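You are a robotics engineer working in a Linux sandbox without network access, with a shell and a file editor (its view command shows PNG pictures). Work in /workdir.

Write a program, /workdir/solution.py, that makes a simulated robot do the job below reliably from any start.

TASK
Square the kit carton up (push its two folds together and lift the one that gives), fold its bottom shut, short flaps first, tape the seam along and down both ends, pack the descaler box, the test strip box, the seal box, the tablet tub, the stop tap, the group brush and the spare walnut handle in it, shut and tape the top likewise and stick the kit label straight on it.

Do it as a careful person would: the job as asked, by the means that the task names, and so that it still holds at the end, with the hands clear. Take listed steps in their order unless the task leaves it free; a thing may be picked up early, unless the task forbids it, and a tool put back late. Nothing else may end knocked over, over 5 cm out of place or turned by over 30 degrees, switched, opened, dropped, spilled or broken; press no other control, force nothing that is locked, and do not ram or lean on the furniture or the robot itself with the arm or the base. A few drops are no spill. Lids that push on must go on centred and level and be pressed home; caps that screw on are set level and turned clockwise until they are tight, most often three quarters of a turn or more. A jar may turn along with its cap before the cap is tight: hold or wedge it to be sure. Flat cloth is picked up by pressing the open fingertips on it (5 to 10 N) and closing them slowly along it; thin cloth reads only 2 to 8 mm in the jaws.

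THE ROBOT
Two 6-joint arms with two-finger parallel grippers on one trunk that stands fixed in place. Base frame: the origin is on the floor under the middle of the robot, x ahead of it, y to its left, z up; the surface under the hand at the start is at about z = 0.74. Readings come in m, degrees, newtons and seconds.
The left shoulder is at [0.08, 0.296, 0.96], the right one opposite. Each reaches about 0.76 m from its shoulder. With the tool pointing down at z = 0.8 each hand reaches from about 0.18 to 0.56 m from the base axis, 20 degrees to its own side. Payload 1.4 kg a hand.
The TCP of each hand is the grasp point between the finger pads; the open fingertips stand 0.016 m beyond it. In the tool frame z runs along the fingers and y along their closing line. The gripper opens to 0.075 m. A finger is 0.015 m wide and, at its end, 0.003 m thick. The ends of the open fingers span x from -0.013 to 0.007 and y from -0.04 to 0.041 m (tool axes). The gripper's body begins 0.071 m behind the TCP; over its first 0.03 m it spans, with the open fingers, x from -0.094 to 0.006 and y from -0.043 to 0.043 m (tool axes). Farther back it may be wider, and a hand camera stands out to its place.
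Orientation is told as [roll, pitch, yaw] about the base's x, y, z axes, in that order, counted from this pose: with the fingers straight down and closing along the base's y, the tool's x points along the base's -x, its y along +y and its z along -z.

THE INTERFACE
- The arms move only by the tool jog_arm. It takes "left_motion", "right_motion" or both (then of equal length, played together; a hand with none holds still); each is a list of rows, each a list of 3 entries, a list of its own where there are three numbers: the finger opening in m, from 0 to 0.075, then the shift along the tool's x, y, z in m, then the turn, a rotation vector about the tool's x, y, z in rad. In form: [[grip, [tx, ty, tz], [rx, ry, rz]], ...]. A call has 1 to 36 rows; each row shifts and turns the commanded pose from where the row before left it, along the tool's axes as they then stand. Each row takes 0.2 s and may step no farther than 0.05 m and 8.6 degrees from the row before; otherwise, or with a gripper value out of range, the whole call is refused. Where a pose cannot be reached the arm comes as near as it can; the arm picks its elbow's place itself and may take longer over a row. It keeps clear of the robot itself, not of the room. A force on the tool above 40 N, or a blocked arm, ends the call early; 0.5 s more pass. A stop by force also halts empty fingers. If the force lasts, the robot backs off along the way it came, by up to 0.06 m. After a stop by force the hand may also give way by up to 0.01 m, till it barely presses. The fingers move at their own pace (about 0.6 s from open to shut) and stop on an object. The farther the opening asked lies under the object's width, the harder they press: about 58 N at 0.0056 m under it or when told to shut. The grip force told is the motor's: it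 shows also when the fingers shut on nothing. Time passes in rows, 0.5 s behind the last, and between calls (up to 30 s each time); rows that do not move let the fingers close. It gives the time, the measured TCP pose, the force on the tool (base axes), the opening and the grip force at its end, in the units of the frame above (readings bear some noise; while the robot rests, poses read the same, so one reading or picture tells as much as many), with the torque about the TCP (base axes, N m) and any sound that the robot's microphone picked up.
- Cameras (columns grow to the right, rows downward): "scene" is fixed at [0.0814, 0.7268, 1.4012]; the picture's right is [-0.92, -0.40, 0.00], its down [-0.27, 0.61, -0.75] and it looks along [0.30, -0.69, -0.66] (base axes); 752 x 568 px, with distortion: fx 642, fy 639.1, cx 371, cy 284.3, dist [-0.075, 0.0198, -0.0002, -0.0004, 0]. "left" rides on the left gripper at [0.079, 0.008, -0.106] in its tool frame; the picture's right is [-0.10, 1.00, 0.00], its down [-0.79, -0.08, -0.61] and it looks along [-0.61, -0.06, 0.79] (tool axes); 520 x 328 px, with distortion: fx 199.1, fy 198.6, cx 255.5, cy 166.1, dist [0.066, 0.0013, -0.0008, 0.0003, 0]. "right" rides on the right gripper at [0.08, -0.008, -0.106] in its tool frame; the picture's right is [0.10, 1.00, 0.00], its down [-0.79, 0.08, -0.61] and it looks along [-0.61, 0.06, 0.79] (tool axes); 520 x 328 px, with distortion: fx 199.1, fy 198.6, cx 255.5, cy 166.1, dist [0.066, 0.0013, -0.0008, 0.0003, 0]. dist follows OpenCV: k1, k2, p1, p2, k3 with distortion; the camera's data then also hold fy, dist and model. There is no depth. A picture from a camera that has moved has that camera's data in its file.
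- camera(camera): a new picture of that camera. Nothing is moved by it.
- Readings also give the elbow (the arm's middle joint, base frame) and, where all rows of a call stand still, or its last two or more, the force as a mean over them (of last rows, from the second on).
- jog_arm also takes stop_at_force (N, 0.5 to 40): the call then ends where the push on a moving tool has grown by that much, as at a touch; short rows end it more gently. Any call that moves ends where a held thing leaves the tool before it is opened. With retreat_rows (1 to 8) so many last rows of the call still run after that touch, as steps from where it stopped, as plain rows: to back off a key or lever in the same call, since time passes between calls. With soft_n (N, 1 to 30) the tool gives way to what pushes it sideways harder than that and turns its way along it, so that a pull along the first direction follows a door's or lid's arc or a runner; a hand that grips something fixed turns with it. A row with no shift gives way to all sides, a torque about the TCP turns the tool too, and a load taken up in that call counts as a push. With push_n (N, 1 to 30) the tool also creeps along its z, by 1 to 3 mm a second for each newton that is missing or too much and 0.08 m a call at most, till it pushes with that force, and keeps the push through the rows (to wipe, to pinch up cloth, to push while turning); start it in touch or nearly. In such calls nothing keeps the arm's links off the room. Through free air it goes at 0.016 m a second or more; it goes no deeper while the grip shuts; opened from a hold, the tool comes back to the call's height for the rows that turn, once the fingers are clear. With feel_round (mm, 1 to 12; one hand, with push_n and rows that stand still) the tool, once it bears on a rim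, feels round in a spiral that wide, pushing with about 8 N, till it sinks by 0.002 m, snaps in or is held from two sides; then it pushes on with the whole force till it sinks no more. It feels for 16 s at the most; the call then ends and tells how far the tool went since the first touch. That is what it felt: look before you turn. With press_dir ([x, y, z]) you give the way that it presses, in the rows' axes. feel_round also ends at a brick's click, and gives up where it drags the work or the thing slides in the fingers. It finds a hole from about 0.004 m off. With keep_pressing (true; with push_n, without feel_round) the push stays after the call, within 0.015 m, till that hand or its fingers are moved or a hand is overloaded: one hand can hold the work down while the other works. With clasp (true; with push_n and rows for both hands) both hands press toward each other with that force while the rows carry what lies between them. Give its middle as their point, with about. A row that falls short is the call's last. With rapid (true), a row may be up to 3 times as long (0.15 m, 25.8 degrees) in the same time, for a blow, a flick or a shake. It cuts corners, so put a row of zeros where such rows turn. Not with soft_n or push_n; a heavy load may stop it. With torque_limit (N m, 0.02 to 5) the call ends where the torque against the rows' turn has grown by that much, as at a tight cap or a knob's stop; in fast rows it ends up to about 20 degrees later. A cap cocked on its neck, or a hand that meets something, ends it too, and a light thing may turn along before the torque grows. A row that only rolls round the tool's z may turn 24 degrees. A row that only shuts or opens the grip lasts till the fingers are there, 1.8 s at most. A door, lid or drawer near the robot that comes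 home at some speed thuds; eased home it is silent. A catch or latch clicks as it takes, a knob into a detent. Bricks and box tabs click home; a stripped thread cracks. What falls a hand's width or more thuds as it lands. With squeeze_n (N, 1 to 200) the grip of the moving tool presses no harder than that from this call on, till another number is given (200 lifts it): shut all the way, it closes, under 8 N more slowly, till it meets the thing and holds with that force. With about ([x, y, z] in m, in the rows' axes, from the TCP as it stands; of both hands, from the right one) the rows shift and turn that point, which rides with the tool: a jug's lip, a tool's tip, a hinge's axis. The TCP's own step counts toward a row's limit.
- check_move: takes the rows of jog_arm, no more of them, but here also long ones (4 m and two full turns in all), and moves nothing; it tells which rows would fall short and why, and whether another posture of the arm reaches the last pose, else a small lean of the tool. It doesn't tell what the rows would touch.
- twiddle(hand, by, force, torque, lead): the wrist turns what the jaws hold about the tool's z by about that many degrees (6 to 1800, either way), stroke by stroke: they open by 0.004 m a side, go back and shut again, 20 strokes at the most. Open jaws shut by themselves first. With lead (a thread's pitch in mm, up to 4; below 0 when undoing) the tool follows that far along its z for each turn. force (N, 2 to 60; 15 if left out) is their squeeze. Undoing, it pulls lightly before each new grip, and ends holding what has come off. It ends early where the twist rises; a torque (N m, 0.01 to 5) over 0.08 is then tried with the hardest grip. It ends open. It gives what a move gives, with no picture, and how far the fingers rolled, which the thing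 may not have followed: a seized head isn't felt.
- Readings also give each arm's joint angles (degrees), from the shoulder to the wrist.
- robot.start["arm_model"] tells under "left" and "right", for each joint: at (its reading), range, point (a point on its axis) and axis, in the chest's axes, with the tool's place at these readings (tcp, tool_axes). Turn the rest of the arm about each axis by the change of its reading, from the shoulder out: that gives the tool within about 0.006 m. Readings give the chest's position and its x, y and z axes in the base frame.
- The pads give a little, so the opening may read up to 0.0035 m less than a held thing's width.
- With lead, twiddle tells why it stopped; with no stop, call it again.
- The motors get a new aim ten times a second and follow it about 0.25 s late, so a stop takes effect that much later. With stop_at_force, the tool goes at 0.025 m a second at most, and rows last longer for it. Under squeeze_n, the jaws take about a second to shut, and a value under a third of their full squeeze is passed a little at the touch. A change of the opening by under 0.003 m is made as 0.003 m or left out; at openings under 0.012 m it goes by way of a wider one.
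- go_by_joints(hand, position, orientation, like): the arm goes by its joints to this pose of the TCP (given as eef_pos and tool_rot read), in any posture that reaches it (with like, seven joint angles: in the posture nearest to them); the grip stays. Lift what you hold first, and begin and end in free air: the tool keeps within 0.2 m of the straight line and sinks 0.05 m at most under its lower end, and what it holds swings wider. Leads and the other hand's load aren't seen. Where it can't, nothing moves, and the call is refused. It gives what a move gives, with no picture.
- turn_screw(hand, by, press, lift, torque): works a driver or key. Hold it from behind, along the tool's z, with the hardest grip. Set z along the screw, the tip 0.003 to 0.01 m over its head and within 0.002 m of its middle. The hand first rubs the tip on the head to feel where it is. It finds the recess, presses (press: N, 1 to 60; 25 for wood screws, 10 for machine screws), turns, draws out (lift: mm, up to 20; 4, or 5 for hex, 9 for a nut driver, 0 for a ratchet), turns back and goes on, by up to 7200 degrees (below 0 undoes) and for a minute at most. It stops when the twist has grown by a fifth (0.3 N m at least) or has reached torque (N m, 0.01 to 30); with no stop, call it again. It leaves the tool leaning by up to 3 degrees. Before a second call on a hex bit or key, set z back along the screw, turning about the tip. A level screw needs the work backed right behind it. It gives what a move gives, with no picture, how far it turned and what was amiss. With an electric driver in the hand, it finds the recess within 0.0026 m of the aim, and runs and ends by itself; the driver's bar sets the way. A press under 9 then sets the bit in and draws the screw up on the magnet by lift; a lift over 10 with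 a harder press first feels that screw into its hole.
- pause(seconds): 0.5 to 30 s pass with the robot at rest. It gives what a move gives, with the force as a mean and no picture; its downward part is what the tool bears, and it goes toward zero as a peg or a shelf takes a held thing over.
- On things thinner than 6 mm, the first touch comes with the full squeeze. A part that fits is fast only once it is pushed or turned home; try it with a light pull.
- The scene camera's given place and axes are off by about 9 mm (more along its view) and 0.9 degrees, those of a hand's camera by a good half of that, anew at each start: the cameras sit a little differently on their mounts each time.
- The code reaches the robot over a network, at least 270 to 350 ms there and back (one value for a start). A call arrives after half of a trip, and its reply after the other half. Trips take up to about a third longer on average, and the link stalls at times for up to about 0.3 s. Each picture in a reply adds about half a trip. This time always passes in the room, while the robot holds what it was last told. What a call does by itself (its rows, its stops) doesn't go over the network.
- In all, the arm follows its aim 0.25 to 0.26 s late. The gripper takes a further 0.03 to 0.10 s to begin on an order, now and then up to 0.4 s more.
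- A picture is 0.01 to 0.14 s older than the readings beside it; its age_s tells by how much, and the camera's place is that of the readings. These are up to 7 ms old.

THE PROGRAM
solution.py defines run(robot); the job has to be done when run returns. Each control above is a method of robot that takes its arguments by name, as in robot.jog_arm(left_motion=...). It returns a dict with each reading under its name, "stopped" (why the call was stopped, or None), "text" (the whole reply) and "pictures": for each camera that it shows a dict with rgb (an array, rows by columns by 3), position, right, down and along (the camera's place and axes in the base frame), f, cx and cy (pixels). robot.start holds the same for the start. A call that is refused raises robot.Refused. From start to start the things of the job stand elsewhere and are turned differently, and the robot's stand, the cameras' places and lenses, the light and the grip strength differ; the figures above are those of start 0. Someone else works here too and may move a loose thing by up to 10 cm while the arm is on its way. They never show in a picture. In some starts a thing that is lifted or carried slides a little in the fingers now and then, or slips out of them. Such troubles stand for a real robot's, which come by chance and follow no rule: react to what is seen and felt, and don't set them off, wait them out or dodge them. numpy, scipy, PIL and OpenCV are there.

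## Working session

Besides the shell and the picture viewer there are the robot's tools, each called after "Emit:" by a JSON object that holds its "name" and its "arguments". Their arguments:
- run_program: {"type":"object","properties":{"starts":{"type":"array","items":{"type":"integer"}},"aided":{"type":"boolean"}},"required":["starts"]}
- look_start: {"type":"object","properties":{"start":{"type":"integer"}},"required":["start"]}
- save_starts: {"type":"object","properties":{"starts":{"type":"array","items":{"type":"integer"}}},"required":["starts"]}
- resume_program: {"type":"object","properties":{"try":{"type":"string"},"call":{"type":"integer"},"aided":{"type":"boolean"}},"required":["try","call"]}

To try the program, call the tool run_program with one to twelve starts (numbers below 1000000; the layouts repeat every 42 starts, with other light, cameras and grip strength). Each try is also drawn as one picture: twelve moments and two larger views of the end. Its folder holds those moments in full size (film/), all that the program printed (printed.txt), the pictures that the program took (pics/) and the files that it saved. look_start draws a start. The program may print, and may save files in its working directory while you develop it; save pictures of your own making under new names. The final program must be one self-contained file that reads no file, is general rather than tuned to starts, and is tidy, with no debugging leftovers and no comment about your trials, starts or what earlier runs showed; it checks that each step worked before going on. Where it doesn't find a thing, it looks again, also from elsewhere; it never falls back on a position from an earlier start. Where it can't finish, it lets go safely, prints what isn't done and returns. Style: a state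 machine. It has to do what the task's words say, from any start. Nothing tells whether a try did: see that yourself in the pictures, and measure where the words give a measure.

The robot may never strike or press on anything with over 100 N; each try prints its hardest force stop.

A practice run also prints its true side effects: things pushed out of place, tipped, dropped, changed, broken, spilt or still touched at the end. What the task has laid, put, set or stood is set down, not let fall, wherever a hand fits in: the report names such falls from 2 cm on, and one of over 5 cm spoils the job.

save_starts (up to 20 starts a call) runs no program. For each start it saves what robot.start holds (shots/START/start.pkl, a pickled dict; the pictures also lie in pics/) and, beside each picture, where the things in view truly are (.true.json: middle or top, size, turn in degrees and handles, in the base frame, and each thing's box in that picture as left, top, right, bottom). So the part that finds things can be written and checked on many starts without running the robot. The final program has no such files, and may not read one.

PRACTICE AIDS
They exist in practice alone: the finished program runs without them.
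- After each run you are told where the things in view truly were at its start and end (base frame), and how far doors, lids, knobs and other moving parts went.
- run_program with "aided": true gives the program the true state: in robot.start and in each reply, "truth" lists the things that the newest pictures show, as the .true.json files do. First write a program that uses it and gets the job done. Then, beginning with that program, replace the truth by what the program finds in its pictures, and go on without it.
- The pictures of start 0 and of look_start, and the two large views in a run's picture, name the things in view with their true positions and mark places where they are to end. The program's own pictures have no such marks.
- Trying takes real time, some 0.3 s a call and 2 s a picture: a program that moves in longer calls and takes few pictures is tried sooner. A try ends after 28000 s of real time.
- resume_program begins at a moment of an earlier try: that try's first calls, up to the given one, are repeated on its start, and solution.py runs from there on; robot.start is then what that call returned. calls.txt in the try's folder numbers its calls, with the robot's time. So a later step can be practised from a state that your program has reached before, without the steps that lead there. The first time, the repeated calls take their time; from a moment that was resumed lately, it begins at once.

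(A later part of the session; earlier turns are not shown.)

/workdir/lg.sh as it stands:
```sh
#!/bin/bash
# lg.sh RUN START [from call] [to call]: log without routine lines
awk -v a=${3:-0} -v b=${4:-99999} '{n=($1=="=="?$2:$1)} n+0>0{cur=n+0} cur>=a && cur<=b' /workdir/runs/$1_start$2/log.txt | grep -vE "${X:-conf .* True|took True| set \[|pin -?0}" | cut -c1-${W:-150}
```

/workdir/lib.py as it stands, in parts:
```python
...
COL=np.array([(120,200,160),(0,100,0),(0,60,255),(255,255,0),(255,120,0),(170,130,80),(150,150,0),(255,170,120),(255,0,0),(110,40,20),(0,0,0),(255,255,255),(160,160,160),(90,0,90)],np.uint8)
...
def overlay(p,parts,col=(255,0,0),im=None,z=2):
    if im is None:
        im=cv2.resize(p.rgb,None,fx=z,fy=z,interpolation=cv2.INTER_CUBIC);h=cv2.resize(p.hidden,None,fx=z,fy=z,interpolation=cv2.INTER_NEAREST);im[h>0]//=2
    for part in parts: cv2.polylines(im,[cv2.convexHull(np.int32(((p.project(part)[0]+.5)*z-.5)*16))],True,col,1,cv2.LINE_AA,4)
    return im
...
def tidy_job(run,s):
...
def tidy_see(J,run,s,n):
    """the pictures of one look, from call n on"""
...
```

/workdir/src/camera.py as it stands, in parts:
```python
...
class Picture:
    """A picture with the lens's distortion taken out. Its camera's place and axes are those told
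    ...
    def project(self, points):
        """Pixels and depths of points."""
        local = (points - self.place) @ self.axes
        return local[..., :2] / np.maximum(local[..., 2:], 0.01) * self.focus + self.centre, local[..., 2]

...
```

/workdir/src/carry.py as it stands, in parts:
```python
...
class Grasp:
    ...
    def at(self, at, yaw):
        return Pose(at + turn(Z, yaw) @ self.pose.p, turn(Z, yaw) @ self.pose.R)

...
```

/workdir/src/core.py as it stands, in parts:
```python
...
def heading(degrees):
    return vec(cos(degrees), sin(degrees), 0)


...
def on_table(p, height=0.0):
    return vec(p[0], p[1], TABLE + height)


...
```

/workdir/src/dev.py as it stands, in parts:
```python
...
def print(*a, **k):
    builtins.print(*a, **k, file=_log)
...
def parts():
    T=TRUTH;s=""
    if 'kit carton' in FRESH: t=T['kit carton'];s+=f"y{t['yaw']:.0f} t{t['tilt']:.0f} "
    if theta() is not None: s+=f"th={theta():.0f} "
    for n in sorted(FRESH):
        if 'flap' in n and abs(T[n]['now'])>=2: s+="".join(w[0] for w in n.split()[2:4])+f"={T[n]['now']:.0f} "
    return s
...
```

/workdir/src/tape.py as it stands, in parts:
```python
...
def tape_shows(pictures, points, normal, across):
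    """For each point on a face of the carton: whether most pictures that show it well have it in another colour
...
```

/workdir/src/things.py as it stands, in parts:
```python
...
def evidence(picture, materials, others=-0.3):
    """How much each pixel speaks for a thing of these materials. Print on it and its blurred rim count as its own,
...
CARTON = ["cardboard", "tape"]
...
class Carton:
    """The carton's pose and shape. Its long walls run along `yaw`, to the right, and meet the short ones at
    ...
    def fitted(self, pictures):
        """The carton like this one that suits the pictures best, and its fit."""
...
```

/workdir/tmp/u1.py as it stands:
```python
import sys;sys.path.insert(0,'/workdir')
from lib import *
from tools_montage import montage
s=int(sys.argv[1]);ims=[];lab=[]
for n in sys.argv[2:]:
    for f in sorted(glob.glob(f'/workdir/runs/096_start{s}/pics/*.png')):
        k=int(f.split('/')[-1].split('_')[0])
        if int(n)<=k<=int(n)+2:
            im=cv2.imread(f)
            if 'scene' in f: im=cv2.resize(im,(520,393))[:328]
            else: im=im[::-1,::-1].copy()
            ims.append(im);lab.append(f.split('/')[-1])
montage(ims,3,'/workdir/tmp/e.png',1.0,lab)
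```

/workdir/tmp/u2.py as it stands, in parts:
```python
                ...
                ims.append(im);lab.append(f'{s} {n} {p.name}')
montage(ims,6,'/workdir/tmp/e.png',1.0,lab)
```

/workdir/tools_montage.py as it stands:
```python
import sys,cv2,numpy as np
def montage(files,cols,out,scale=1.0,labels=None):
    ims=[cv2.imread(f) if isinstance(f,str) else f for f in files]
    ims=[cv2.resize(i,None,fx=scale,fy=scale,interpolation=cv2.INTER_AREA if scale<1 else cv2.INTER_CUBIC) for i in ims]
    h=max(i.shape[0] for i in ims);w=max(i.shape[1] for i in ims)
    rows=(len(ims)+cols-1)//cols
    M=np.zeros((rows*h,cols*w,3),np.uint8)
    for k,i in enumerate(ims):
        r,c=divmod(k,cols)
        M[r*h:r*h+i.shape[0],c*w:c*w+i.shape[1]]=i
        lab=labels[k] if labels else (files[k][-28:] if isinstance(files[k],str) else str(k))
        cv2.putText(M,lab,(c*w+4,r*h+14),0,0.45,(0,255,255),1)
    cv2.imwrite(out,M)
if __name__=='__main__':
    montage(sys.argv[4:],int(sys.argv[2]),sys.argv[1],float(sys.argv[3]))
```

```bash
cd /workdir && grep -E "r0s|r[1-7]s. \| .*r.s. +\| C|short" tmp/u3.txt | cut -c1-120; grep "088_start3 \|088_start8 \|088_start46" tmp/u3.txt; awk '$1<560' runs/088_start3/stroke.txt | cut -c1-100 | sed -n '1,9p;20,36p'; W=150 ./lg.sh 088 3 440 720 | grep -v '^!!' | head -50
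```

```text
087_start12  0 514   2( -2,  3) r1s0 |  -0( -3,  2) r10s0 |   9(  7, 14) r3s0 | C 2 bel -2 z 11 17
087_start12  1 932   1( -2,  3) r3s1 |  -2( -6,  2) r8s0 |  18(  5, 46) r2s1 | C 1 bel -1 z 11 25
087_start12  2 1082   4(  2,  5) r3s1 |   1( -1,  2) r10s0 |  10(  6, 14) r2s0 | C 1 bel -2 z 11 17
087_start13  0 414   7(  5,  8) r3s0 |   4(  2,  8) r10s0 |  16( 13, 23) r2s0 | C 1 bel -2 z 12 15
087_start13  1 1187   2(  1,  3) r3s1 |  -1( -7,  4) r8s0 |   5(  4,  7) r2s0 | C 1 bel -2 z 12 15
087_start16  0 521   5(  3,  7) r2s0 |   4(  0,  6) r10s0 |  13(  9, 19) r2s0 | C 3 bel -2 z 11 18
087_start16  1 616   5(  3,  7) r2s0 |   4( -1,  6) r9s0 |  13( 11, 19) r2s0 | C 2 bel -2 z 12 18
087_start16  2 706   2( -2,  3) r2s0 |   0( -2,  2) r9s0 |   8(  4, 12) r3s0 | C 3 bel -2 z 11 19
087_start16  3 1220   2( -2,  3) r2s1 |  -1( -3,  0) r10s0 |   7(  3, 12) r3s0 | C 0 bel -2 z 11 17
087_start19  0 409   6(  5,  7) r3s0 |   5(  1,  7) r10s0 |  14( 10, 20) r3s0 | C 2 bel -2 z 11 18
087_start19  1 837   5(  5,  5) r2s1 |   2( -1,  4) r10s0 |  22(  9, 53) r1s1 | C 3 bel -2 z 11 18
087_start19  2 976   3(  1,  5) r3s1 |   0( -1,  2) r10s0 |   7(  4, 13) r3s0 | C 2 bel -2 z 11 17
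088_start1   0 452   6(  3,  8) r2s0 |   5(  2,  7) r10s0 |  14( 11, 16) r2s0 | C 0 bel -2 z 12 16
088_start1   1 891  -1( -2, -0) r3s1 |  -1( -3,  1) r10s0 |   7(  4,  8) r3s0 | C 0 bel -2 z 11 15
088_start10  0 445   4(  1,  7) r1s0 |  -1( -4,  1) r10s0 |   7(  4, 10) r2s0 | C 0 bel -2 z 11 16
088_start10  1 857   6(  1,  8) r2s1 |   2(  0,  4) r10s0 |  10(  8, 11) r2s0 | C -1 bel -2 z 11 17
088_start11  0 441   5(  2,  6) r2s0 |  -1( -4,  2) r10s0 |   5(  4,  6) r2s0 | C 1 bel -2 z 11 16
088_start11  1 863   5(  3,  7) r2s1 |   2(  0,  4) r10s0 |   9(  5, 11) r2s0 | C 1 bel -2 z 11 16
088_start14  0 473   3(  1,  5) r2s0 |  -4( -7, -1) r10s0 |   5(  3,  7) r2s0 | C 1 bel -3 z 12 7
088_start14 1 short
088_start15  0 443   5(  2,  7) r2s0 |   3(  1,  6) r10s0 |  13( 11, 15) r2s0 | C -1 bel -1 z 12 13
088_start15  1 851   2(  1,  3) r3s0 |   2( -2,  5) r10s0 |  11(  8, 13) r2s0 | C -1 bel -2 z 11 13
088_start17  0 457   5(  3,  6) r2s0 |   1(  0,  2) r10s0 |   9(  6, 11) r2s0 | C 0 bel -2 z 11 14
088_start17  1 921   5(  1,  7) r2s1 |   1(  0,  3) r9s0 |   8(  5, 11) r2s0 | C 0 bel -2 z 11 15
088_start2   0 447  -2( -4, -1) r3s0 |  -7( -9, -6) r9s0 |   0( -2,  4) r2s0 | C 0 bel -3 z 11 16
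088_start2   1 869   5(  1,  6) r3s2 |   0( -2,  2) r9s0 |   7(  4,  8) r2s0 | C -1 bel -2 z 11 16
088_start3   0 484 -19(-24,-17) r0s0 | -24(-26,-22) r0s0 | -14(-16, -8) r0s0 | C 2 bel -2 z 12 18
088_start3   1 585  -3( -6, -1) r2s0 |  -6( -8, -5) r9s0 |   1(  0,  2) r2s0 | C 1 bel -1 z 11 18
088_start3   2 1012   3(  1,  4) r2s1 |   2( -2,  4) r9s0 |  11(  9, 14) r2s0 | C 1 bel -2 z 11 17
088_start46  0 447   5(  2,  6) r2s0 |   1( -1,  4) r10s0 |   9(  7, 12) r3s0 | C 3 bel -2 z 11 18
088_start46  1 882  -6( -7, -4) r3s1 | -11(-13, -8) r10s0 |  -3( -7, -1) r3s0 | C 2 bel -2 z 12 16
088_start48  1 527   5(  3,  6) r3s0 |   3(  0,  6) r10s0 |  13( 11, 15) r2s0 | C -1 bel -1 z 11 19
088_start48  2 942  -1( -3,  0) r2s1 |  -1( -3,  2) r10s0 |   8(  6, 11) r2s0 | C 2 bel -1 z 11 18
088_start5   0 458   2( -1,  4) r3s0 |  -2( -3,  1) r10s0 |   6(  4,  9) r2s0 | C 0 bel -2 z 11 17
088_start5   1 841   6(  4,  7) r2s1 |   2( -1,  4) r10s0 |  10(  8, 12) r2s0 | C -1 bel -1 z 11 17
088_start8   0 456   9(  9,  9) r2s0 |   7(  3,  9) r10s0 |  16( 15, 18) r2s0 | C -1 bel -2 z 11 16
088_start8   1 870  -9(-15, -7) r3s1 | -14(-15,-11) r4s0 |  -6(-10, -1) r3s0 | C 0 bel -1 z 12 16
089_start14  0 485   2(  0,  4) r2s0 |  -5( -6, -3) r10s0 |   3(  1,  5) r2s0 | C 2 bel -3 z 11 7
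089_start14  1 926  -1( -4,  2) r2s0 |  -7( -9, -5) r10s0 |   0( -4,  4) r2s0 | C 0 bel -3 z 11 7
089_start42  0 449   7(  2, 10) r2s0 |   3(  1,  7) r10s0 |  11(  9, 12) r3s0 | C 2 bel -2 z 11 16
089_start42  1 858   2(  0,  4) r2s1 |  -1( -3,  1) r9s0 |   7(  4,  9) r2s0 | C 1 bel -2 z 11 16
089_start49  0 427   0(  0,  1) r3s0 |  -2( -5, -0) r10s0 |   6(  3,  8) r2s0 | C 0 bel -2 z 11 17
089_start49  1 832   4(  3,  5) r2s1 |   3(  1,  5) r10s0 |  11(  8, 14) r2s0 | C -1 bel -1 z 11 18
089_start51  0 428   1(  0,  3) r2s0 |  -2( -5, -1) r10s0 |   5(  3,  8) r2s0 | C 3 bel -2 z 11 18
089_start51  1 836   2(  0,  4) r3s2 |   1( -1,  2) r9s0 |   8(  5,  9) r3s0 | C 1 bel -1 z 11 18
089_start54  0 454   3(  0,  4) r2s0 |  -0( -2,  2) r10s0 |   7(  5, 11) r2s0 | C 1 bel -1 z 11 17
089_start54  1 861   5(  4,  7) r3s1 |   3(  1,  4) r10s0 |  10(  8, 13) r2s0 | C 1 bel -1 z 11 15
089_start56  0 481   2(  0,  5) r2s0 |  -4( -8, -2) r10s0 |   1(  0,  2) r2s0 | C 1 bel -3 z 12 17
089_start56  1 980   5(  2,  7) r2s1 |  -0( -2,  1) r10s0 |   8(  4, 11) r2s0 | C 2 bel -2 z 11 16
089_start58  0 481  -2( -5,  0) r2s0 |  -6( -9, -4) r10s0 |   2(  0,  6) r3s0 | C 3 bel -2 z 11 16
089_start58  1 987   3(  1,  4) r2s1 |   0( -2,  3) r9s0 |   9(  7, 10) r2s0 | C 3 bel -2 z 11 16
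089_start60  0 411  -1( -4,  1) r2s0 |  -6(-10, -3) r10s0 |   2(  0,  3) r2s0 | C 3 bel -3 z 12 6
089_start60  1 800   2(  1,  3) r2s0 |  -3( -5, -1) r10s0 |   6(  2, 10) r2s0 | C 1 bel -3 z 11 6
089_start61  0 435   4(  1,  5) r2s0 |   1( -1,  3) r10s0 |  11(  8, 13) r2s0 | C 2 bel -2 z 11 18
089_start88  0 411   4(  3,  5) r2s0 |  -0( -3,  3) r10s0 |   6(  3, 11) r2s0 | C 0 bel -2 z 11 16
089_start88  1 835   9(  6, 11) r2s1 |   5(  3,  6) r10s0 |  12(  9, 14) r3s0 | C -1 bel -2 z 11 15
089_start90  0 423   3( -1,  6) r3s0 |   2( -1,  4) r10s0 |  11(  9, 13) r2s0 | C 0 bel -1 z 11 18
089_start90  1 842   1( -2,  2) r2s0 |  -1( -6,  2) r9s0 |   7(  4,  9) r2s0 | C 0 bel -1 z 11 17
090_start55  0 494   1(  1,  3) r3s0 |   2( -2,  5) r10s0 |  12(  9, 15) r2s0 | C 1 bel -2 z 11 15
093_start20  0 471   3(  0,  6) r3s0 |   0( -3,  3) r10s0 |  10(  6, 12) r2s0 | C 3 bel -2 z 12 15
093_start20  1 893   2(  0,  4) r2s1 |  -2( -5,  1) r10s0 |   7(  4, 10) r2s0 | C 2 bel -1 z 11 17
093_start21  0 568   1( -3,  2) r2s0 |  -5( -6, -2) r10s0 |   3(  1,  5) r2s0 | C 2 bel -2 z 12 18
093_start23  0 386   4( -1,  5) r3s0 |  -2( -4,  0) r10s0 |   6(  4,  8) r3s0 | C 2 bel -1 z 11 18
093_start23  1 828   2(  0,  3) r1s0 |  -1( -4,  1) r10s0 |   6(  3,  8) r2s0 | C -1 bel -2 z 11 16
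093_start24  0 566   2(  0,  3) r2s0 |  -2( -5,  0) r10s0 |   6(  4,  8) r2s0 | C 4 bel -2 z 12 16
093_start25  0 477  -2( -7,  0) r2s0 |  -8(-10, -3) r10s0 |   2(  0,  5) r2s0 | C 2 bel -1 z 12 19
093_start26  0 538   3(  0,  6) r2s0 |  -1( -4,  2) r9s0 |   7(  4,  9) r2s0 | C 0 bel -2 z 11 16
093_start26  1 943   6(  2,  7) r3s2 |   2(  0,  5) r10s0 |  10(  7, 15) r2s0 | C 0 bel -2 z 11 16
093_start27  0 447   5( -0,  6) r2s0 |  -1( -5,  1) r10s0 |   6(  4,  8) r2s0 | C 0 bel -2 z 11 11
093_start27  1 834   4(  1,  5) r2s1 |  -1( -3,  1) r10s0 |   5(  2,  8) r2s0 | C 0 bel -2 z 11 17
093_start28  0 432  -1( -3,  1) r2s0 |  -3( -8,  1) r10s0 |   7(  3, 11) r3s0 | C 1 bel -3 z 12 6
093_start28  1 872   4(  3,  6) r4s2 |   2(  1,  4) r9s0 |  10(  7, 13) r2s0 | C 0 bel -2 z 11 15
093_start29  0 414  -7(-11, -6) r2s0 | -12(-14,-11) r10s0 |  -5( -6, -3) r2s0 | C 3 bel -1 z 12 19
093_start29  1 878   3(  2,  6) r2s1 |  -1( -2,  2) r10s0 |   7(  3, 10) r2s0 | C 3 bel -2 z 11 18
093_start30  0 447   3(  0,  4) r3s0 |  -2( -3,  0) r9s0 |   6(  4,  9) r2s0 | C 3 bel -2 z 12 16
093_start30  1 920   2(  0,  3) r2s1 |  -1( -4,  2) r9s0 |   5(  3,  8) r2s0 | C -1 bel -2 z 12 16
093_start30  2 1034   0( -2,  2) r2s1 |  -3( -6, -0) r9s0 |   3(  0,  6) r2s0 | C 0 bel -2 z 11 16
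093_start31  0 447   5(  1,  6) r2s0 |  -1( -4,  1) r10s0 |  10(  6, 13) r2s0 | C 3 bel -2 z 11 16
093_start31  1 869   5(  1,  6) r2s0 |   1( -1,  2) r10s0 |   8(  6, 10) r2s0 | C 2 bel -2 z 11 13
095_start18  0 434   3(  1,  5) r2s0 |  -1( -3,  1) r10s0 |   7(  5,  9) r3s0 | C 1 bel -2 z 11 15
095_start18  1 847   5(  3,  7) r2s1 |   1( -1,  3) r9s0 |   8(  4, 11) r2s0 | C 0 bel -2 z 11 15
095_start21  0 578  -7( -9, -5) r3s0 | -13(-16,-11) r9s0 |  -4( -6, -3) r2s0 | C 19 bel -2 z 11 18
095_start21  1 1113   7(  7,  8) r2s1 |   5(  1,  8) r10s0 |  12( 10, 13) r2s0 | C 1 bel -2 z 11 19
095_start22  0 544   7(  5,  9) r3s0 |   5(  3,  7) r10s0 |  14( 11, 16) r2s0 | C -1 bel -1 z 12 15
095_start22  1 1004   3(  2,  4) r2s0 |   1( -1,  4) r10s0 |  10(  6, 13) r2s0 | C 0 bel -2 z 11 15
095_start24  0 518  -0( -3,  2) r3s0 |  -4( -5, -2) r10s0 |   4(  1,  9) r2s0 | C 4 bel -1 z 11 17
095_start24  1 1026   2( -1,  4) r2s1 |  -2( -4, -1) r10s0 |   5(  4,  7) r3s0 | C 3 bel -2 z 12 17
095_start25  0 493   2( -2,  3) r2s0 |  -3( -6,  0) r9s0 |   5(  2,  7) r2s0 | C 1 bel -2 z 12 17
095_start25  1 970  -2( -3, -2) r2s0 |  -6(-10, -3) r10s0 |   1( -2,  3) r2s0 | C -2 bel -2 z 12 11
095_start31  0 443   3( -2,  5) r2s0 |  -1( -6,  0) r9s0 |   7(  3, 12) r2s0 | C 3 bel -2 z 11 16
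095_start31  1 879   7(  5,  8) r3s1 |   4(  2,  5) r10s0 |  11(  8, 14) r2s0 | C 1 bel -2 z 12 16
095_start52  0 489   8(  5,  9) r0s0 |   5(  2,  7) r10s0 |  13( 10, 16) r3s0 | C -3 bel -2 z 11 17
095_start52  1 630   9(  6, 12) r1s0 |   4(  2,  6) r10s0 |  12( 10, 16) r2s0 | C -2 bel -2 z 11 16
095_start52  2 760   6(  4,  8) r2s0 |   2(  1,  4) r9s0 |  10(  8, 13) r2s0 | C 0 bel -2 z 11 15
095_start52  3 1208   8(  4, 10) r0s0 |   5(  2,  8) r9s0 |  13( 11, 16) r2s0 | C -3 bel -2 z 11 17
095_start52  4 1342   5(  1,  7) r3s2 |   2(  0,  4) r10s0 |  -3( -3, -3) r0s0 | C -2 bel -2 z 11 16
095_start53  0 504   2( -2,  4) r2s0 |  -5( -7, -2) r10s0 |   3( -1,  4) r2s0 | C 1 bel -2 z 11 14
095_start53  1 1049   1(  0,  2) r2s1 |  -4( -7,  0) r9s0 |   3( -1,  6) r2s0 | C 3 bel -1 z 11 18
095_start63  0 431   8(  3,  9) r2s0 |   3(  1,  4) r10s0 |  10(  8, 14) r2s0 | C 1 bel -2 z 11 14
095_start64  0 509   4(  3,  5) r2s0 |  -0( -5,  2) r10s0 |  10(  8, 12) r2s0 | C -1 bel -2 z 12 7
095_start64  1 963  -0( -1,  1) r2s0 |  -1( -5, -0) r10s0 |   8(  5, 11) r3s0 | C 0 bel -2 z 11 14
095_start66  0 544   1( -1,  2) r2s0 |  -3( -6,  1) r8s0 |   4(  1,  6) r2s0 | C 1 bel -2 z 12 21
095_start66  1 1074   1( -1,  2) r2s1 |  -3( -4, -1) r10s0 |   5(  2,  8) r2s0 | C 2 bel -2 z 11 16
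095_start9   0 434  -1( -2,  2) r2s0 |  -5( -7, -2) r9s0 |   4(  2,  6) r2s0 | C 1 bel -1 z 11 16
095_start9   1 929   2(  0,  3) r2s1 |  -1( -3,  1) r9s0 |   7(  3, 10) r3s0 | C -1 bel -1 z 11 16
088_start3   0 484 -19(-24,-17) r0s0 | -24(-26,-22) r0s0 | -14(-16, -8) r0s0 | C 2 bel -2 z 12 18
088_start3   1 585  -3( -6, -1) r2s0 |  -6( -8, -5) r9s0 |   1(  0,  2) r2s0 | C 1 bel -1 z 11 18
088_start3   2 1012   3(  1,  4) r2s1 |   2( -2,  4) r9s0 |  11(  9, 14) r2s0 | C 1 bel -2 z 11 17
088_start46  0 447   5(  2,  6) r2s0 |   1( -1,  4) r10s0 |   9(  7, 12) r3s0 | C 3 bel -2 z 11 18
088_start46  1 882  -6( -7, -4) r3s1 | -11(-13, -8) r10s0 |  -3( -7, -1) r3s0 | C 2 bel -2 z 12 16
088_start8   0 456   9(  9,  9) r2s0 |   7(  3,  9) r10s0 |  16( 15, 18) r2s0 | C -1 bel -2 z 11 16
088_start8   1 870  -9(-15, -7) r3s1 | -14(-15,-11) r4s0 |  -6(-10, -1) r3s0 | C 0 bel -1 z 12 16
484 [-158 -55] a106 H0 V0 at -159 2 -60 true -160 -18 -62 g22 C -3 1 -1 
485 [-158 -55] a106 H0 V0 at -160 2 -56 true -160 -22 -57 g22 C -3 1 -1 
486 [-138 -55] a106 H0 V0 at -138 -3 -54 true -138 -25 -56 g22 C -3 1 -1 
487 [-134 -55] a106 H3 V0 at -139 -3 -52 true -141 -24 -55 g22 C -3 1 -1 
489 [-134 -55] a106 H7 V0 at -140 -4 -53 true -139 -23 -55 g22 C -3 1 -1 
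490 [-140 -49] a106 H7 V0 at -141 3 -51 true -140 -17 -53 g22 C -3 1 -1 
491 [-140 -43] a106 H7 V0 at -141 3 -45 true -139 -17 -47 g22 C -3 1 -1 
492 [-140 -37] a106 H7 V0 at -141 2 -39 true -138 -16 -41 g22 C -3 1 -1 
493 [-140 -31] a106 H7 V0 at -141 0 -31 true -138 -18 -33 g22 C -3 1 -1 
505 [-108 8] a97 H2 V9 at -101 1 17 true -97 -18 12 g22 C -3 1 -1 
506 [-98 8] a94 H2 V10 at -98 -0 16 true -94 -21 12 g22 C -3 1 -1 
509 [-81 16] a87 H2 V7 at -90 -4 17 true -90 -24 11 g22 C -4 2 -1 
510 [-63 17] a81 H2 V7 at -70 -2 17 true -67 -22 12 g22 C -4 2 -1 
511 [-45 17] a76 H2 V7 at -51 -2 18 true -50 -23 12 g22 C -4 2 -1 
512 [-28 18] a70 H2 V7 at -28 -1 18 true -27 -21 12 g22 C -4 2 -1 
513 [-10 18] a65 H2 V7 at -11 -2 18 true -12 -22 12 g22 C -4 2 -1 
514 [7 18] a60 H2 V7 at 2 -2 18 true 2 -23 11 g22 C -4 2 -1 
515 [25 18] a54 H2 V7 at 25 -3 18 true 25 -23 11 g22 C -4 2 -1 
516 [42 18] a49 H2 V7 at 45 -1 19 true 43 -22 11 g22 C -4 2 -1 
517 [60 19] a43 H2 V7 at 57 -2 18 true 55 -24 11 g22 C -4 2 -1 
518 [77 18] a38 H2 V7 at 78 -1 18 true 74 -24 12 g22 C -4 2 -1 
519 [95 18] a34 H2 V7 at 92 -1 17 true 88 -21 11 g22 C -4 2 -1 
520 [101 17] a34 H2 V7 at 101 -0 17 true 97 -20 11 g22 C -4 2 -1 
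521 [107 17] a34 H2 V7 at 107 -0 17 true 103 -20 11 g22 C -4 2 -1 
523 [105 17] a32 H2 V1 at 109 2 14 true 103 -20 11 g22 C -3 1 -1 
524 [109 15] a32 H2 V1 at 109 -1 13 true 105 -23 10 g22 C -3 1 -1 
440 799s bend_long  y-37 t90 th=92 bb=18 fb=22 lb=90 rb=89 
== 440 799s press_long_flaps
446 SEE q0.93 n3 429 5 y-37 s90 f26/25 err [2 2 1] max 5 y-37 t90 th=92 bb=18 fb=22 lb=90 
461 830s press_long  y-31 t90 th=88 bb=48 fb=46 lb=90 rb=90 
== 461 830s check_flaps
467 SEE q0.93 n3 430 5 y-32 s90 f61/48 err [-2  3  1] max 7 y-31 t90 th=88 bb=48 fb=46 lb=90 rb=90 
== 467 837s take_gun
467 take tape gun r at[ 0.34 -0.6 ] el95 w22 lean6 tilt0
478 860s shut | r [ 0.373 -0.587  0.77 ] off[-1  0  6] 0d g22  y-31 t90 th=88 lb=90 
== 480 863s tape_seam
== 546 959s lay_gun
552 976s let go | r [ 0.39  -0.59   0.774] off[12 -4 10] 3d g22  y-30 t90 th=88 bb=53 lb=90 
== 554 979s check_flaps
560 SEE q0.90 n3 449 -7 y-31 s90 f72/-4 err [-1  2  1] max 4 y-30 t90 th=88 bb=53 fb=53 lb=90 rb=90 
== 560 989s take_gun
560 take tape gun r at[ 0.34 -0.6 ] el95 w22 lean6 tilt0
565 conf tape gun False q0.51 v0.5 -23,-1,1
569 spot tape gun True q0.66 v1.9 0,1,1
569 took False r z[ 0.1  0.  -1. ] tw0 gap75
== 569 1011s take_gun
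569 take tape gun r at[ 0.36 -0.6 ] el91 w22 lean6 tilt0
579 1027s shut | r [ 0.391 -0.591  0.769] off[-2 -1  5] 0d g22  y-30 t90 th=88 bb=53 lb=90 
== 581 1030s tape_seam
== 645 1124s lay_gun
== 652 1143s check_flaps
658 SEE q0.93 n3 448 -7 y-31 s90 f90/90 err [-1  2  1] max 4 y-30 t90 th=88 bb=90 fb=90 lb=90 rb=90 
== 658 1154s face_carton
666 1170s slide  y-81 t90 th=88 bb=90 fb=90 lb=90 rb=90 
672 SEE q0.93 n3 424 -12 y-82 s90 f90/90 err [-2  1  1] max 5 y-81 t90 th=88 bb=90 fb=90 lb=90 rb=90 
== 672 1176s face_carton
== 672 1176s check_tape
679 tape True ['TTTTTTTTTTTTTTTTTTTTTTT', 'TTTT', 'TTTT'] y-81 t90 th=88 bb=90 fb=90 lb=90 rb=90 
== 679 1185s turn_over
687 1213s roll  y-89 t180 th=88 fb=90 lb=90 rb=90 
693 SEE q0.94 n3 371 -4 y-88 s90 f0/0 err [ 1 -2  1] max 4 y-89 t180 th=88 lb=90 rb=90 
== 693 1226s turn_over
700 1251s roll  y-90 t90 th=88 lb=90 rb=90 
706 SEE q0.90 n3 371 0 y-90 s90 f0/0 err [1 0 1] max 4 y-90 t90 th=88 rb=90 
== 706 1265s turn_over
== 706 1265s pack
706 take scaler box l at[0.53 0.29] el74 w48 lean-4 tilt0
715 1283s shut | l [0.53 0.29 0.77] off[-1 -1 -2] 0d g48  y-90 t90 th=88 fb=90 lb=90 
```

```bash
cd /workdir && cat > tmp/u4.py <<'EOF'
import sys;sys.path.insert(0,'/workdir')
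from lib import *
from tools_montage import montage
J=tidy_job('096',40)
for s,ns in ((40,(927,1027,1177,1269,1483,1578)),(37,(1106,1197,1327))):
    J=tidy_job('096',s)
    for n in ns:
        P=tidy_see(J,'096',s,n)
        for f in (90.,55.):
            c,fit=Carton(on_table((.455,0)),-32.,90.,True,(f,90.,f,90.),True).fitted(P)
            c,fit=c.fitted(P)
            print(s,n,f,c.values,f'lat {c.at@heading(58)*1000:.0f} sup {fit.support:.0f} q{fit.agreement:.2f}',''.join('.T'[int(v)] for v in tape_shows(P,c.top+np.linspace(-.11,.11,23)[:,None]*c.along,Z,c.across)))
J=tidy_job('096',34);ims=[]
for n in (965,971,980):
    P=tidy_see(J,'096',34,n)
    c,fit=Carton(on_table((.39,.038)),-50.,90.,True,(0.,70.,0.,70.),True).fitted(P)
    print(n,c.values,fit.agreement,fit.views)
    if n==965:
        for p in P:
            px=p.project(c.middle)[0].astype(int);x0,y0=max(px[0]-150,0),max(px[1]-130,0);cut=lambda im:im[2*y0:2*y0+500,2*x0:2*x0+600,::-1]
            q=Picture.__new__(Picture);q.__dict__.update(p.__dict__);q.rgb=COL[p.labels];ims.append(cut(overlay(q,c.parts())))
            e=evidence(p,CARTON,-.6);q.rgb=np.uint8(np.dstack([127+127*e]*3));ims.append(cut(overlay(q,c.parts())))
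montage(ims[::2]+ims[1::2],3,'/workdir/tmp/e.png',0.9)
EOF
python3 tmp/u4.py
```

```text
40 927 90.0 [  0.449   0.001 -32.36   90.     90.     90.   ] lat 239 sup 39387 q0.94 ........TT.............
40 927 55.0 [  0.449   0.001 -32.72   90.     56.2    52.5  ] lat 239 sup 40729 q0.93 ........TT.............
40 1027 90.0 [  0.449   0.002 -32.36   90.     90.     90.   ] lat 240 sup 35970 q0.93 .......TTT.............
40 1027 55.0 [  0.449   0.002 -32.36   90.     60.     57.5  ] lat 240 sup 36443 q0.92 .......TTT.............
40 1177 90.0 [  0.488   0.053 -11.75   90.     90.     90.   ] lat 303 sup 28444 q0.93 ......TTTTTT...........
40 1177 55.0 [  0.487   0.053 -11.75   90.     30.     58.7  ] lat 303 sup 29179 q0.92 ......TTTTTT...........
40 1269 90.0 [  0.487   0.052 -12.89   90.     90.     90.   ] lat 302 sup 36674 q0.94 .......................
40 1269 55.0 [  0.486   0.053 -12.14   90.     21.2    57.5  ] lat 303 sup 39432 q0.93 .......................
40 1483 90.0 [  0.455   0.008 -35.39   90.     90.     90.   ] lat 248 sup 35028 q0.95 .......TT..............
40 1483 55.0 [  0.455   0.006 -36.5    90.     62.4    -1.3  ] lat 246 sup 39924 q0.93 .......TT..............
40 1578 90.0 [  0.456   0.006 -33.11   90.     90.     90.   ] lat 247 sup 36337 q0.93 ........T..............
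40 1578 55.0 [  0.457   0.004 -35.     90.     61.2   -31.2  ] lat 246 sup 40683 q0.92 ........T..............
37 1106 90.0 [  0.463   0.017 -27.11   90.     90.     90.   ] lat 260 sup 28146 q0.91 .......................
37 1106 55.0 [  0.463   0.017 -27.14   90.     60.     51.3  ] lat 260 sup 28665 q0.90 .......................
37 1197 90.0 [  0.464   0.017 -27.11   90.     90.     90.   ] lat 260 sup 26884 q0.91 ....T..TTT.............
37 1197 55.0 [  0.464   0.017 -27.5    90.     60.2    57.5  ] lat 260 sup 27207 q0.90 ....T..TTT.............
37 1327 90.0 [  0.462   0.045 -32.39   90.     90.     90.   ] lat 283 sup 25126 q0.92 ........TTT............
37 1327 55.0 [  0.462   0.045 -32.39   90.     61.2    57.5  ] lat 283 sup 25618 q0.91 ........TTT............
965 [  0.386   0.04  -50.36   90.      0.      0.   ] 0.8763459035965452 2.471919045240748
971 [  0.386   0.04  -50.36   90.      0.      0.   ] 0.8768597966937249 2.472513905606202
980 [  0.386   0.041 -50.75   90.      0.      0.   ] 0.8747853132020775 2.323679601681898
```

View /workdir/tmp/e.png

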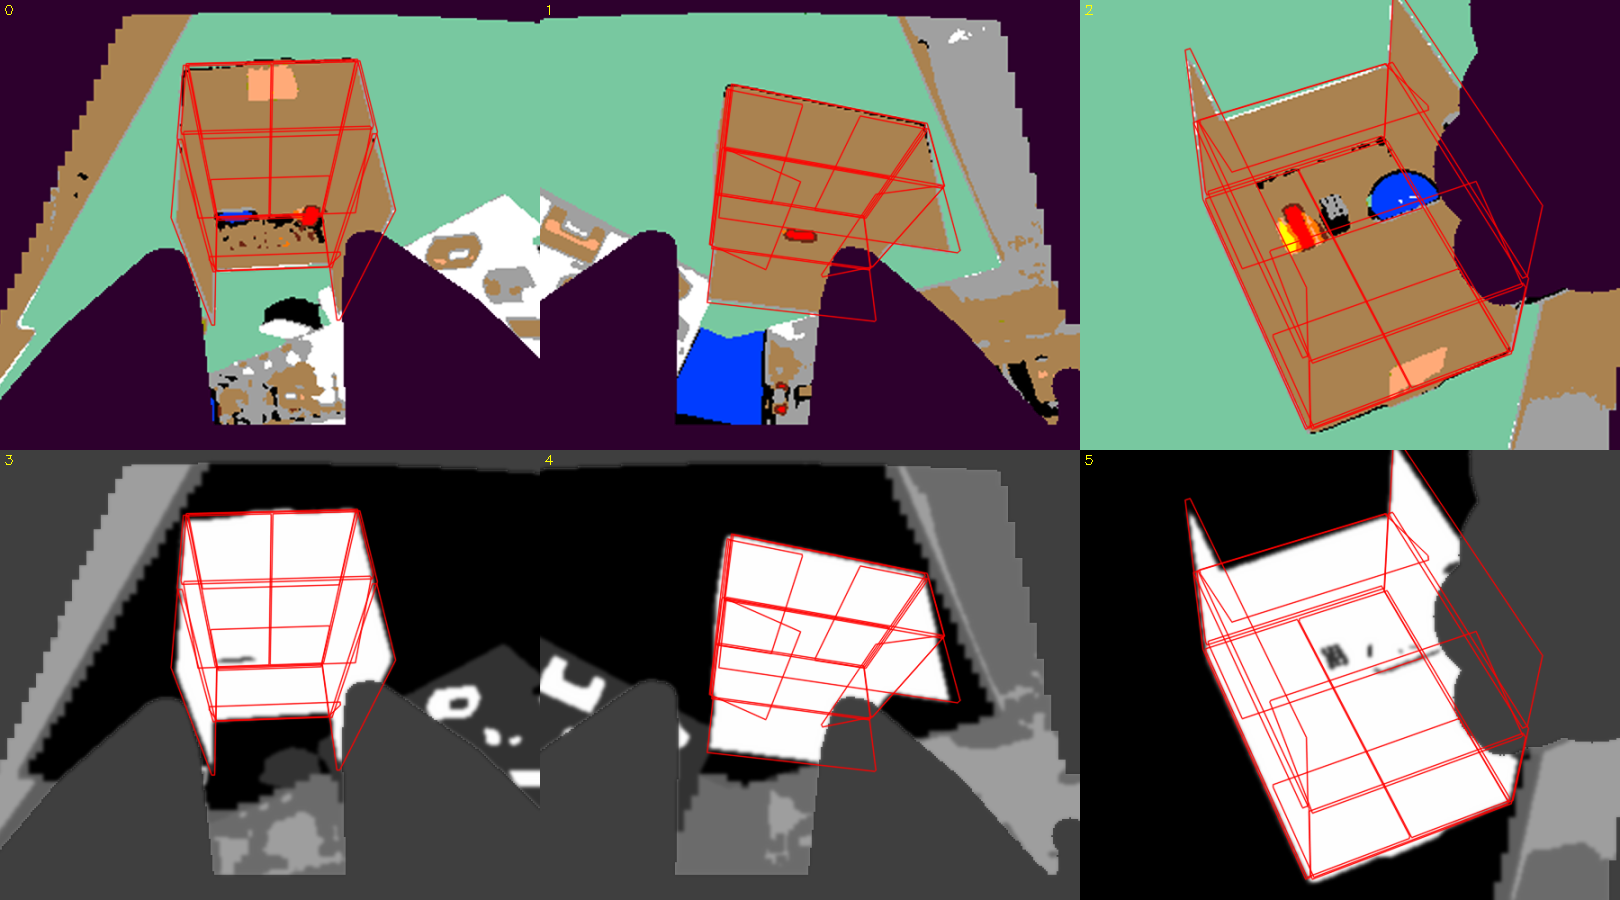

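```bash
cd /workdir && ls runs/096_start34/pics | grep png | sort -n | awk -F_ '$1>790 && $1<970' | sed 's/.png//; s/_left/L/; s/_right/R/; s/_scene/S/' | tr '\n' ' '; echo; awk '$1>=880 && $1<=950 {printf "%s:%.1f%s ", $1, $2-p, substr($4,1,1)} {p=$2}' runs/096_start34/calls.txt; echo; cat src/carry.py | sed -n '1,200p'
```

```text
804L 823L 844L 867L 890L 891R 892S 908L 909R 910S 920L 921R 922S 938L 939R 940S 944L 945R 946S 950L 951R 952S 959L 960R 961S 965L 966R 967S 
880:1.3j 881:3.0j 882:2.8j 883:1.4p 884:0.4c 885:0.6c 886:0.6c 887:1.8j 888:1.2j 889:1.4p 890:0.3c 891:0.6c 892:0.6c 893:1.8j 894:1.2j 895:1.6p 896:0.5c 897:0.6c 898:0.6c 899:3.4p 900:1.2j 901:1.1j 902:1.4j 903:1.2j 904:1.4p 905:0.5c 906:0.5c 907:0.6c 908:1.7j 909:1.1j 910:1.4p 911:0.3c 912:0.6c 913:0.7c 914:1.7j 915:1.2j 916:1.3p 917:0.5c 918:0.6c 919:0.7c 920:3.3p 921:1.1j 922:1.2j 923:1.4j 924:1.1j 925:1.5p 926:0.3c 927:0.6c 928:0.6c 929:1.7j 930:1.2j 931:1.4p 932:0.3c 933:0.6c 934:0.6c 935:1.8j 936:1.1j 937:1.4p 938:0.5c 939:0.5c 940:0.7c 941:3.5p 942:1.1j 943:1.2j 944:1.4j 945:1.2j 946:1.4p 947:0.6c 948:0.6c 949:0.6c 950:1.7j 
# ---------------------------------------------------------------- carrying things

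LEANS = (0, -15, 15, -28, 28, -36, 36, -43, 42, -47, -51)
TILTS = (0, -10, 10, -18, 18, -28, 28, -36, 36, -43, 43)


def hovering(pose, share=1.0):
    return pose.ahead(-0.04 * share) + 0.035 * share * Z


@dataclass(frozen=True, eq=False)
class Grasp:
    """The tool's pose in a thing's axes, the thing's width there, the opening to come with, how far
    the shutting jaws turn the thing, and whether the fingers come down far enough beside it."""
    pose: Pose
    width: float
    gap: float
    twist: float = 0.0
    deep: bool = True

    def at(self, at, yaw):
        return Pose(at + turn(Z, yaw) @ self.pose.p, turn(Z, yaw) @ self.pose.R)

    def seat(self, thing):
        """A thing's place and turn once the jaws have shut on it."""
        return thing.at + (turn(Z, thing.yaw) - turn(Z, thing.yaw + self.twist)) @ self.pose.p, thing.yaw + self.twist

    def filled(self, gap):
        return 0.45 * self.width < gap < max(self.width + 0.012, 0.041)


def grasp_of(thing, spin, lean=0.0, tilt=0.0, twist=0, slide=0.0):
    """Unspun, the camera is toward the thing's x. A lean points the fingers toward the camera's side, and a slide
    shifts them that way. A tilt points them sideways; the lower finger then slides over the table as the jaws shut."""
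    R = turn(Z, spin) @ turn(X, tilt) @ turn(Y, -lean) @ tool_axes(-Z, X)
    width = thing.size[0] if spin % 180 == 90 else thing.width
    twist = twist * np.interp(width, (0.013, 0.03, 0.05, 0.06), (40, 30, 12, 0))
    corner = max(-0.007 * R[2, 0], 0.013 * R[2, 0])
    over_the_table = corner + width / 2 * abs(sin(tilt)) if tilt else max(corner + 0.003, thing.hold[1])
    camera_clear = 0.034 - R[2] @ vec(0.085, 0, -0.128)
    tip = max(over_the_table, camera_clear)
    height = tip - FINGERTIP * R[2, 2]
    aside = (min(thing.size[2], width) / 2 - height) * np.tan(np.radians(tilt))
    gap = min((width + 0.02 * abs(sin(twist)) / cos(lean) ** 2) / cos(twist) + 0.022, OPEN)
    pose = Pose(vec(thing.hold[0], 0, height) + turn(Z, spin) @ vec(slide, aside, 0), R)
    return Grasp(pose, width, gap, twist, tip - corner < thing.hold[1] + 0.2 * width)


def square_grasps(thing, leans):
    spins = range(0, 360, 30 if len(thing.yaws) == 1 else 180)
    return (grasp for lean in leans for spin in spins if (grasp := grasp_of(thing, spin, lean)).deep)


def all_grasps(thing, tilts):
    """The plainest first. Short things can also be taken by their ends, and leaning fingers stay short of the middle."""
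    round_, rated = len(thing.yaws) == 1, []
    for spin in range(0, 360, 30 if round_ else 90 if thing.size[0] < 0.062 else 180):
        crosswise = spin % 180 == 90 and not round_
        most = max(thing.size[int(crosswise)] / 2 - thing.hold[0] * cos(spin) - 0.018, 0.008)
        rated += [(abs(lean) + 1.5 * abs(tilt) + 30 * abs(twist) + 700 * slide + 35 * crosswise, (spin, lean, tilt, twist, slide))
                  for lean, tilt, twist, slide in product(LEANS, tilts, (0,) if round_ else (0, -1, 1), (0, most / 2, most))
                  if abs(tilt) <= thing.tilt and (lean < -25 or not slide)]
    return (grasp for _, way in sorted(rated) if (grasp := grasp_of(thing, *way)).deep)


def outline(thing, at, yaw):
    """Points all over the patch of table that a thing covers."""
    xs, ys = (np.linspace(-size / 2, size / 2, int(size / 0.015) + 2) for size in thing.size[:2])
    return at + (grid(xs, ys, -TABLE).reshape(-1, 3) + thing.offset) @ turn(Z, yaw).T


def gap_to(thing, at, blocks):
    """How far a thing at this place is from the nearest block; below 0 inside of one."""
    return min(distance_to(outline(thing, at, thing.yaw), obstacle).min() for obstacle in blocks)


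def balls_of(thing, grasp):
    """Balls that cover a held thing, in the tool's axes."""
    balls = thing.balls
    if balls is None:
        radius = max(thing.size[2] / 2, 0.016)
        xs, ys = (np.linspace(-1, 1, int(size / 0.04) + 1) * max(size / 2 - 0.6 * radius, 0) * (size > 0.04)
                  for size in thing.size[:2])
        balls = np.array([[x, y, thing.size[2] / 2, radius] for x in xs for y in ys])
    return np.c_[(balls[:, :3] - grasp.pose.p) @ grasp.pose.R, balls[:, 3]]


class Carrier(Watcher):
    """The robot as it picks things up and sets them down."""

    def grasp_ease(self, hand, thing, grasp, at, yaw):
        pose = grasp.at(at, yaw)
        return self.ease({hand: [pose, hovering(pose)]}, [thing], grasp.gap, floor=0.0, touch=0.008)

    def usable(self, hand, thing, grasps, least):
        """The first of these grasps that leave a hand this margin. An arm that is nearly stretched is unsteady,
        and slanting fingers then knock things away."""
        def fits(grasp):
            seat, elbow = grasp.seat(thing), max(30 + 3000 * least, 47 * (grasp.pose.R[2, 2] > -0.9))
            q = hand.arm.inverse(grasp.at(*seat))
            return q is not None and q[2] > elbow and self.grasp_ease(hand, thing, grasp, *seat) > least
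        return list(islice(filter(fits, grasps), 14))

    def free_places(self, thing, xs, ys, yaws, keep_out):
        """Places on the table where a thing would lie clear of all others."""
        others = [other.block() for other in self.standing_about([thing])]
        for yaw in yaws:
            middles = grid(xs, ys).reshape(-1, 3)
            points = middles[:, None] + outline(thing, np.zeros(3), yaw)
            gap = np.min([distance_to(points, obstacle) - 0.022 for obstacle in others]
                         + [distance_to(points, obstacle) for obstacle in keep_out + STAND], (0, 2))
            yield from ((at, yaw) for at in middles[(gap > 0) & self.on_the_table(points, 0.012).all(-1)])

    def take_up(self, hand, thing, grasp):
        """Picks a thing up; returns False if it turns out to lie elsewhere or the grip fails."""
        at, yaw = thing.at, thing.yaw
        above = lambda share=1.0: hovering(grasp.at(*grasp.seat(thing)), share).opened(grasp.gap)
        self.make_way(hand)
        self.swing(hand, above())
        self.pause(0.5)
        if not thing.confirm([self.picture(camera) for camera in ((hand, None) if thing is self.gun else (hand,))]):
            self.look_for(hand, thing)
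            thing.yaw = yaw + wrap(thing.yaw - yaw, thing.yaws.stop) * (len(thing.yaws) > 1)
            if norm(thing.at - at) > 0.012 or abs(thing.yaw - yaw) > 12:
                return False
            self.swing(hand, above())
        pose, near = above(0.0).opened(None), 0.008 + 0.012 * abs(grasp.pose.R[2, 1])
        for share in (0.6, 0.3) if hand.q[2] < 80 else (0.6,):
            self.move(hand, above(share), step=0.015)
            self.settle(hand)
        self.move(hand, pose, step=0.012)
        self.settle(hand, within=near - 0.001)
        if norm(hand.pose.p - pose.p) < near:
            self.set_grip(hand, 0.0, squeeze_n=thing.squeeze)
        gripped = lambda: hand.grip == 0 and grasp.filled(hand.gap)
        if gripped():
            hand.load = thing.weight, (vec(*(thing.offset + np.zeros(3))[:2], thing.size[2] / 2) - grasp.pose.p) @ grasp.pose.R
            self.move(hand, pose, pose + 0.012 * Z, step=0.004)
        if not gripped():
            self.move(hand, pose, step=0.006)
            self.let_go(hand, grasp.gap)
            self.move(hand, hovering(pose))
            self.look_for(hand, thing)
            thing.misses += norm(thing.at - at) < 0.02
            return False
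        hand.holds, hand.held, hand.taken_from = (thing, grasp), balls_of(thing, grasp), grasp.seat(thing)
        thing.at, thing.home = None, thing.home or hand.taken_from
        self.move(hand, hovering(pose, 0.6), step=0.012, carrying=True)
        return True

    def let_go(self, hand, gap):
        """Opens the fingers, no lower than the thing has let the hand come."""
        hand.empty()
        rest = hand.aim.slack() + max(0.0, (hand.pose.p - hand.aim.p)[2] - 0.004) * Z
        self.play({hand: [rest, rest.opened(gap)]})

    def set_down(self, hand, at, yaw):
        thing, grasp = hand.holds
        pose = grasp.at(at, yaw)
        self.swing(hand, hovering(pose, 0.6), carrying=True)
        self.settle(hand, within=0.003, carrying=True)
        self.move(hand, pose + 0.01 * Z, step=0.012, carrying=True)
        self.move(hand, pose, step=0.004)
        thing.at, thing.yaw = at, yaw
        self.let_go(hand, min(grasp.width + 0.016, OPEN))
        self.move(hand, hovering(pose), step=0.02)

    def note_loss(self, hand):
        """What has slipped out of a hand lies about under it."""
        (thing, grasp), pose = hand.holds, hand.pose
        hand.empty()
        R = pose.R @ grasp.pose.R.T
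        thing.at, thing.yaw = on_table(pose.p - R @ grasp.pose.p), bearing(R[:, 0])
        if thing.tumbled:
            thing.materials, thing.parts, thing.others = thing.tumbled
        self.astray.append((hand, thing))

    def find_lost(self, hand, thing):
        """An item that has slipped over the open carton is inside, unless it is seen beside it."""
        if not (self.carton.shut and thing in self.items and distance_to(thing.at, self.carton.block()) < 0.03):
            self.look_for(hand, thing)
        elif not self.spot(thing, self.see_carton(), self.carton.at, 0.3):
            thing.at = None

    def carry(self, hand, thing, places, ways, suits=lambda at, yaw: True):
        """Takes a thing, by one of the grasps that ways() gives, to the first of these places that the hand
        gets it to and that suits. Returns False if there is none."""
        for _ in range(5):
            grasps = ways()
            grasps = grasps[thing.misses % max(len(grasps), 1):]
            needs = [min(0.008, self.grasp_ease(hand, thing, grasp, *grasp.seat(thing)) - 0.001) for grasp in grasps]
            plans = ((grasp, at, yaw) for at, yaw in places for grasp, need in zip(grasps, needs)
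                     if self.grasp_ease(hand, thing, grasp, at, yaw) > need)
            plan = next((plan for plan in plans if suits(*plan[1:])), None)
            if plan is None:
                return False
            if self.take_up(hand, thing, plan[0]):
                self.set_down(hand, *plan[1:])
                thing.misses = 0
                return True
```

```bash
cd /workdir && sed -i 's/im=cv2.resize(im,(520,393))\[:328\]/im=im[Y0:Y0+328,X0:X0+520]/; s/^s=int(sys.argv\[1\]);/X0=int(os.environ.get("X0",150));Y0=int(os.environ.get("Y0",150));s=int(sys.argv[1]);/' tmp/u1.py && python3 tmp/u1.py 34 908 920 938; grep -h "crease_short\|fold_short " runs/09[35]_start*/log.txt | awk '$1>750' | sed -E 's/.*(crease_short|fold_short)/\1/; s/y-?[0-9]+ t[0-9]+ th=[0-9]+//; s/[fblr]b=[0-9]+ //g' | tr '\n' ';' | cut -c1-1800
```

```text
crease_short_flaps;fold_short   lt=77 rt=76 ;crease_short_flaps;crease_short   lt=88 rt=88 ;crease_short_flaps;crease_short_flaps;crease_short_flaps;crease_short_flaps;fold_short   lt=57 rt=74 ;crease_short_flaps;crease_short   lt=66 rt=89 ;crease_short_flaps;crease_short   lt=86 rt=90 ;crease_short_flaps;fold_short   lt=57 rt=75 ;crease_short_flaps;crease_short   lt=57 rt=75 ;fold_short   lt=60 rt=79 ;crease_short_flaps;crease_short   lt=61 rt=89 ;crease_short_flaps;crease_short   lt=61 rt=88 ;fold_short   lt=61 rt=88 ;crease_short_flaps;crease_short   lt=61 rt=88 ;fold_short   lt=61 rt=88 ;crease_short_flaps;crease_short   lt=61 rt=88 ;fold_short   lt=61 rt=88 ;crease_short_flaps;crease_short   lt=61 rt=88 ;crease_short_flaps;fold_short   lt=76 rt=76 ;crease_short_flaps;crease_short   lt=88 rt=86 ;crease_short_flaps;crease_short_flaps;crease_short   lt=88 rt=87 ;crease_short_flaps;fold_short   lt=75 rt=75 ;crease_short_flaps;crease_short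   lt=89 rt=88 ;crease_short_flaps;fold_short   lt=77 rt=77 ;crease_short_flaps;crease_short   lt=86 rt=86 ;crease_short_flaps;fold_short   lt=77 rt=75 ;crease_short_flaps;crease_short   lt=86 rt=87 ;crease_short_flaps;fold_short   lt=78 rt=74 ;crease_short_flaps;crease_short   lt=151 rt=86 ;crease_short_flaps;crease_short_flaps;crease_short   lt=86 rt=86 ;crease_short_flaps;fold_short   lt=76 rt=75 ;crease_short_flaps;crease_short   lt=86 rt=88 ;crease_short_flaps;fold_short   lt=78 rt=75 ;crease_short_flaps;crease_short   lt=86 rt=86 ;crease_short_flaps;fold_short   lt=76 rt=72 ;crease_short_flaps;crease_short   lt=86 rt=82 ;crease_short_flaps;fold_short   lt=76 rt=74 ;crease_short_flaps;crease_short   lt=87 rt=88 ;crease_short_flaps;fold_short   lt=77 rt=74 ;crease_short_flaps;crease_short   lt=88 rt=86 ;crease_short_flaps;fold_shor
```

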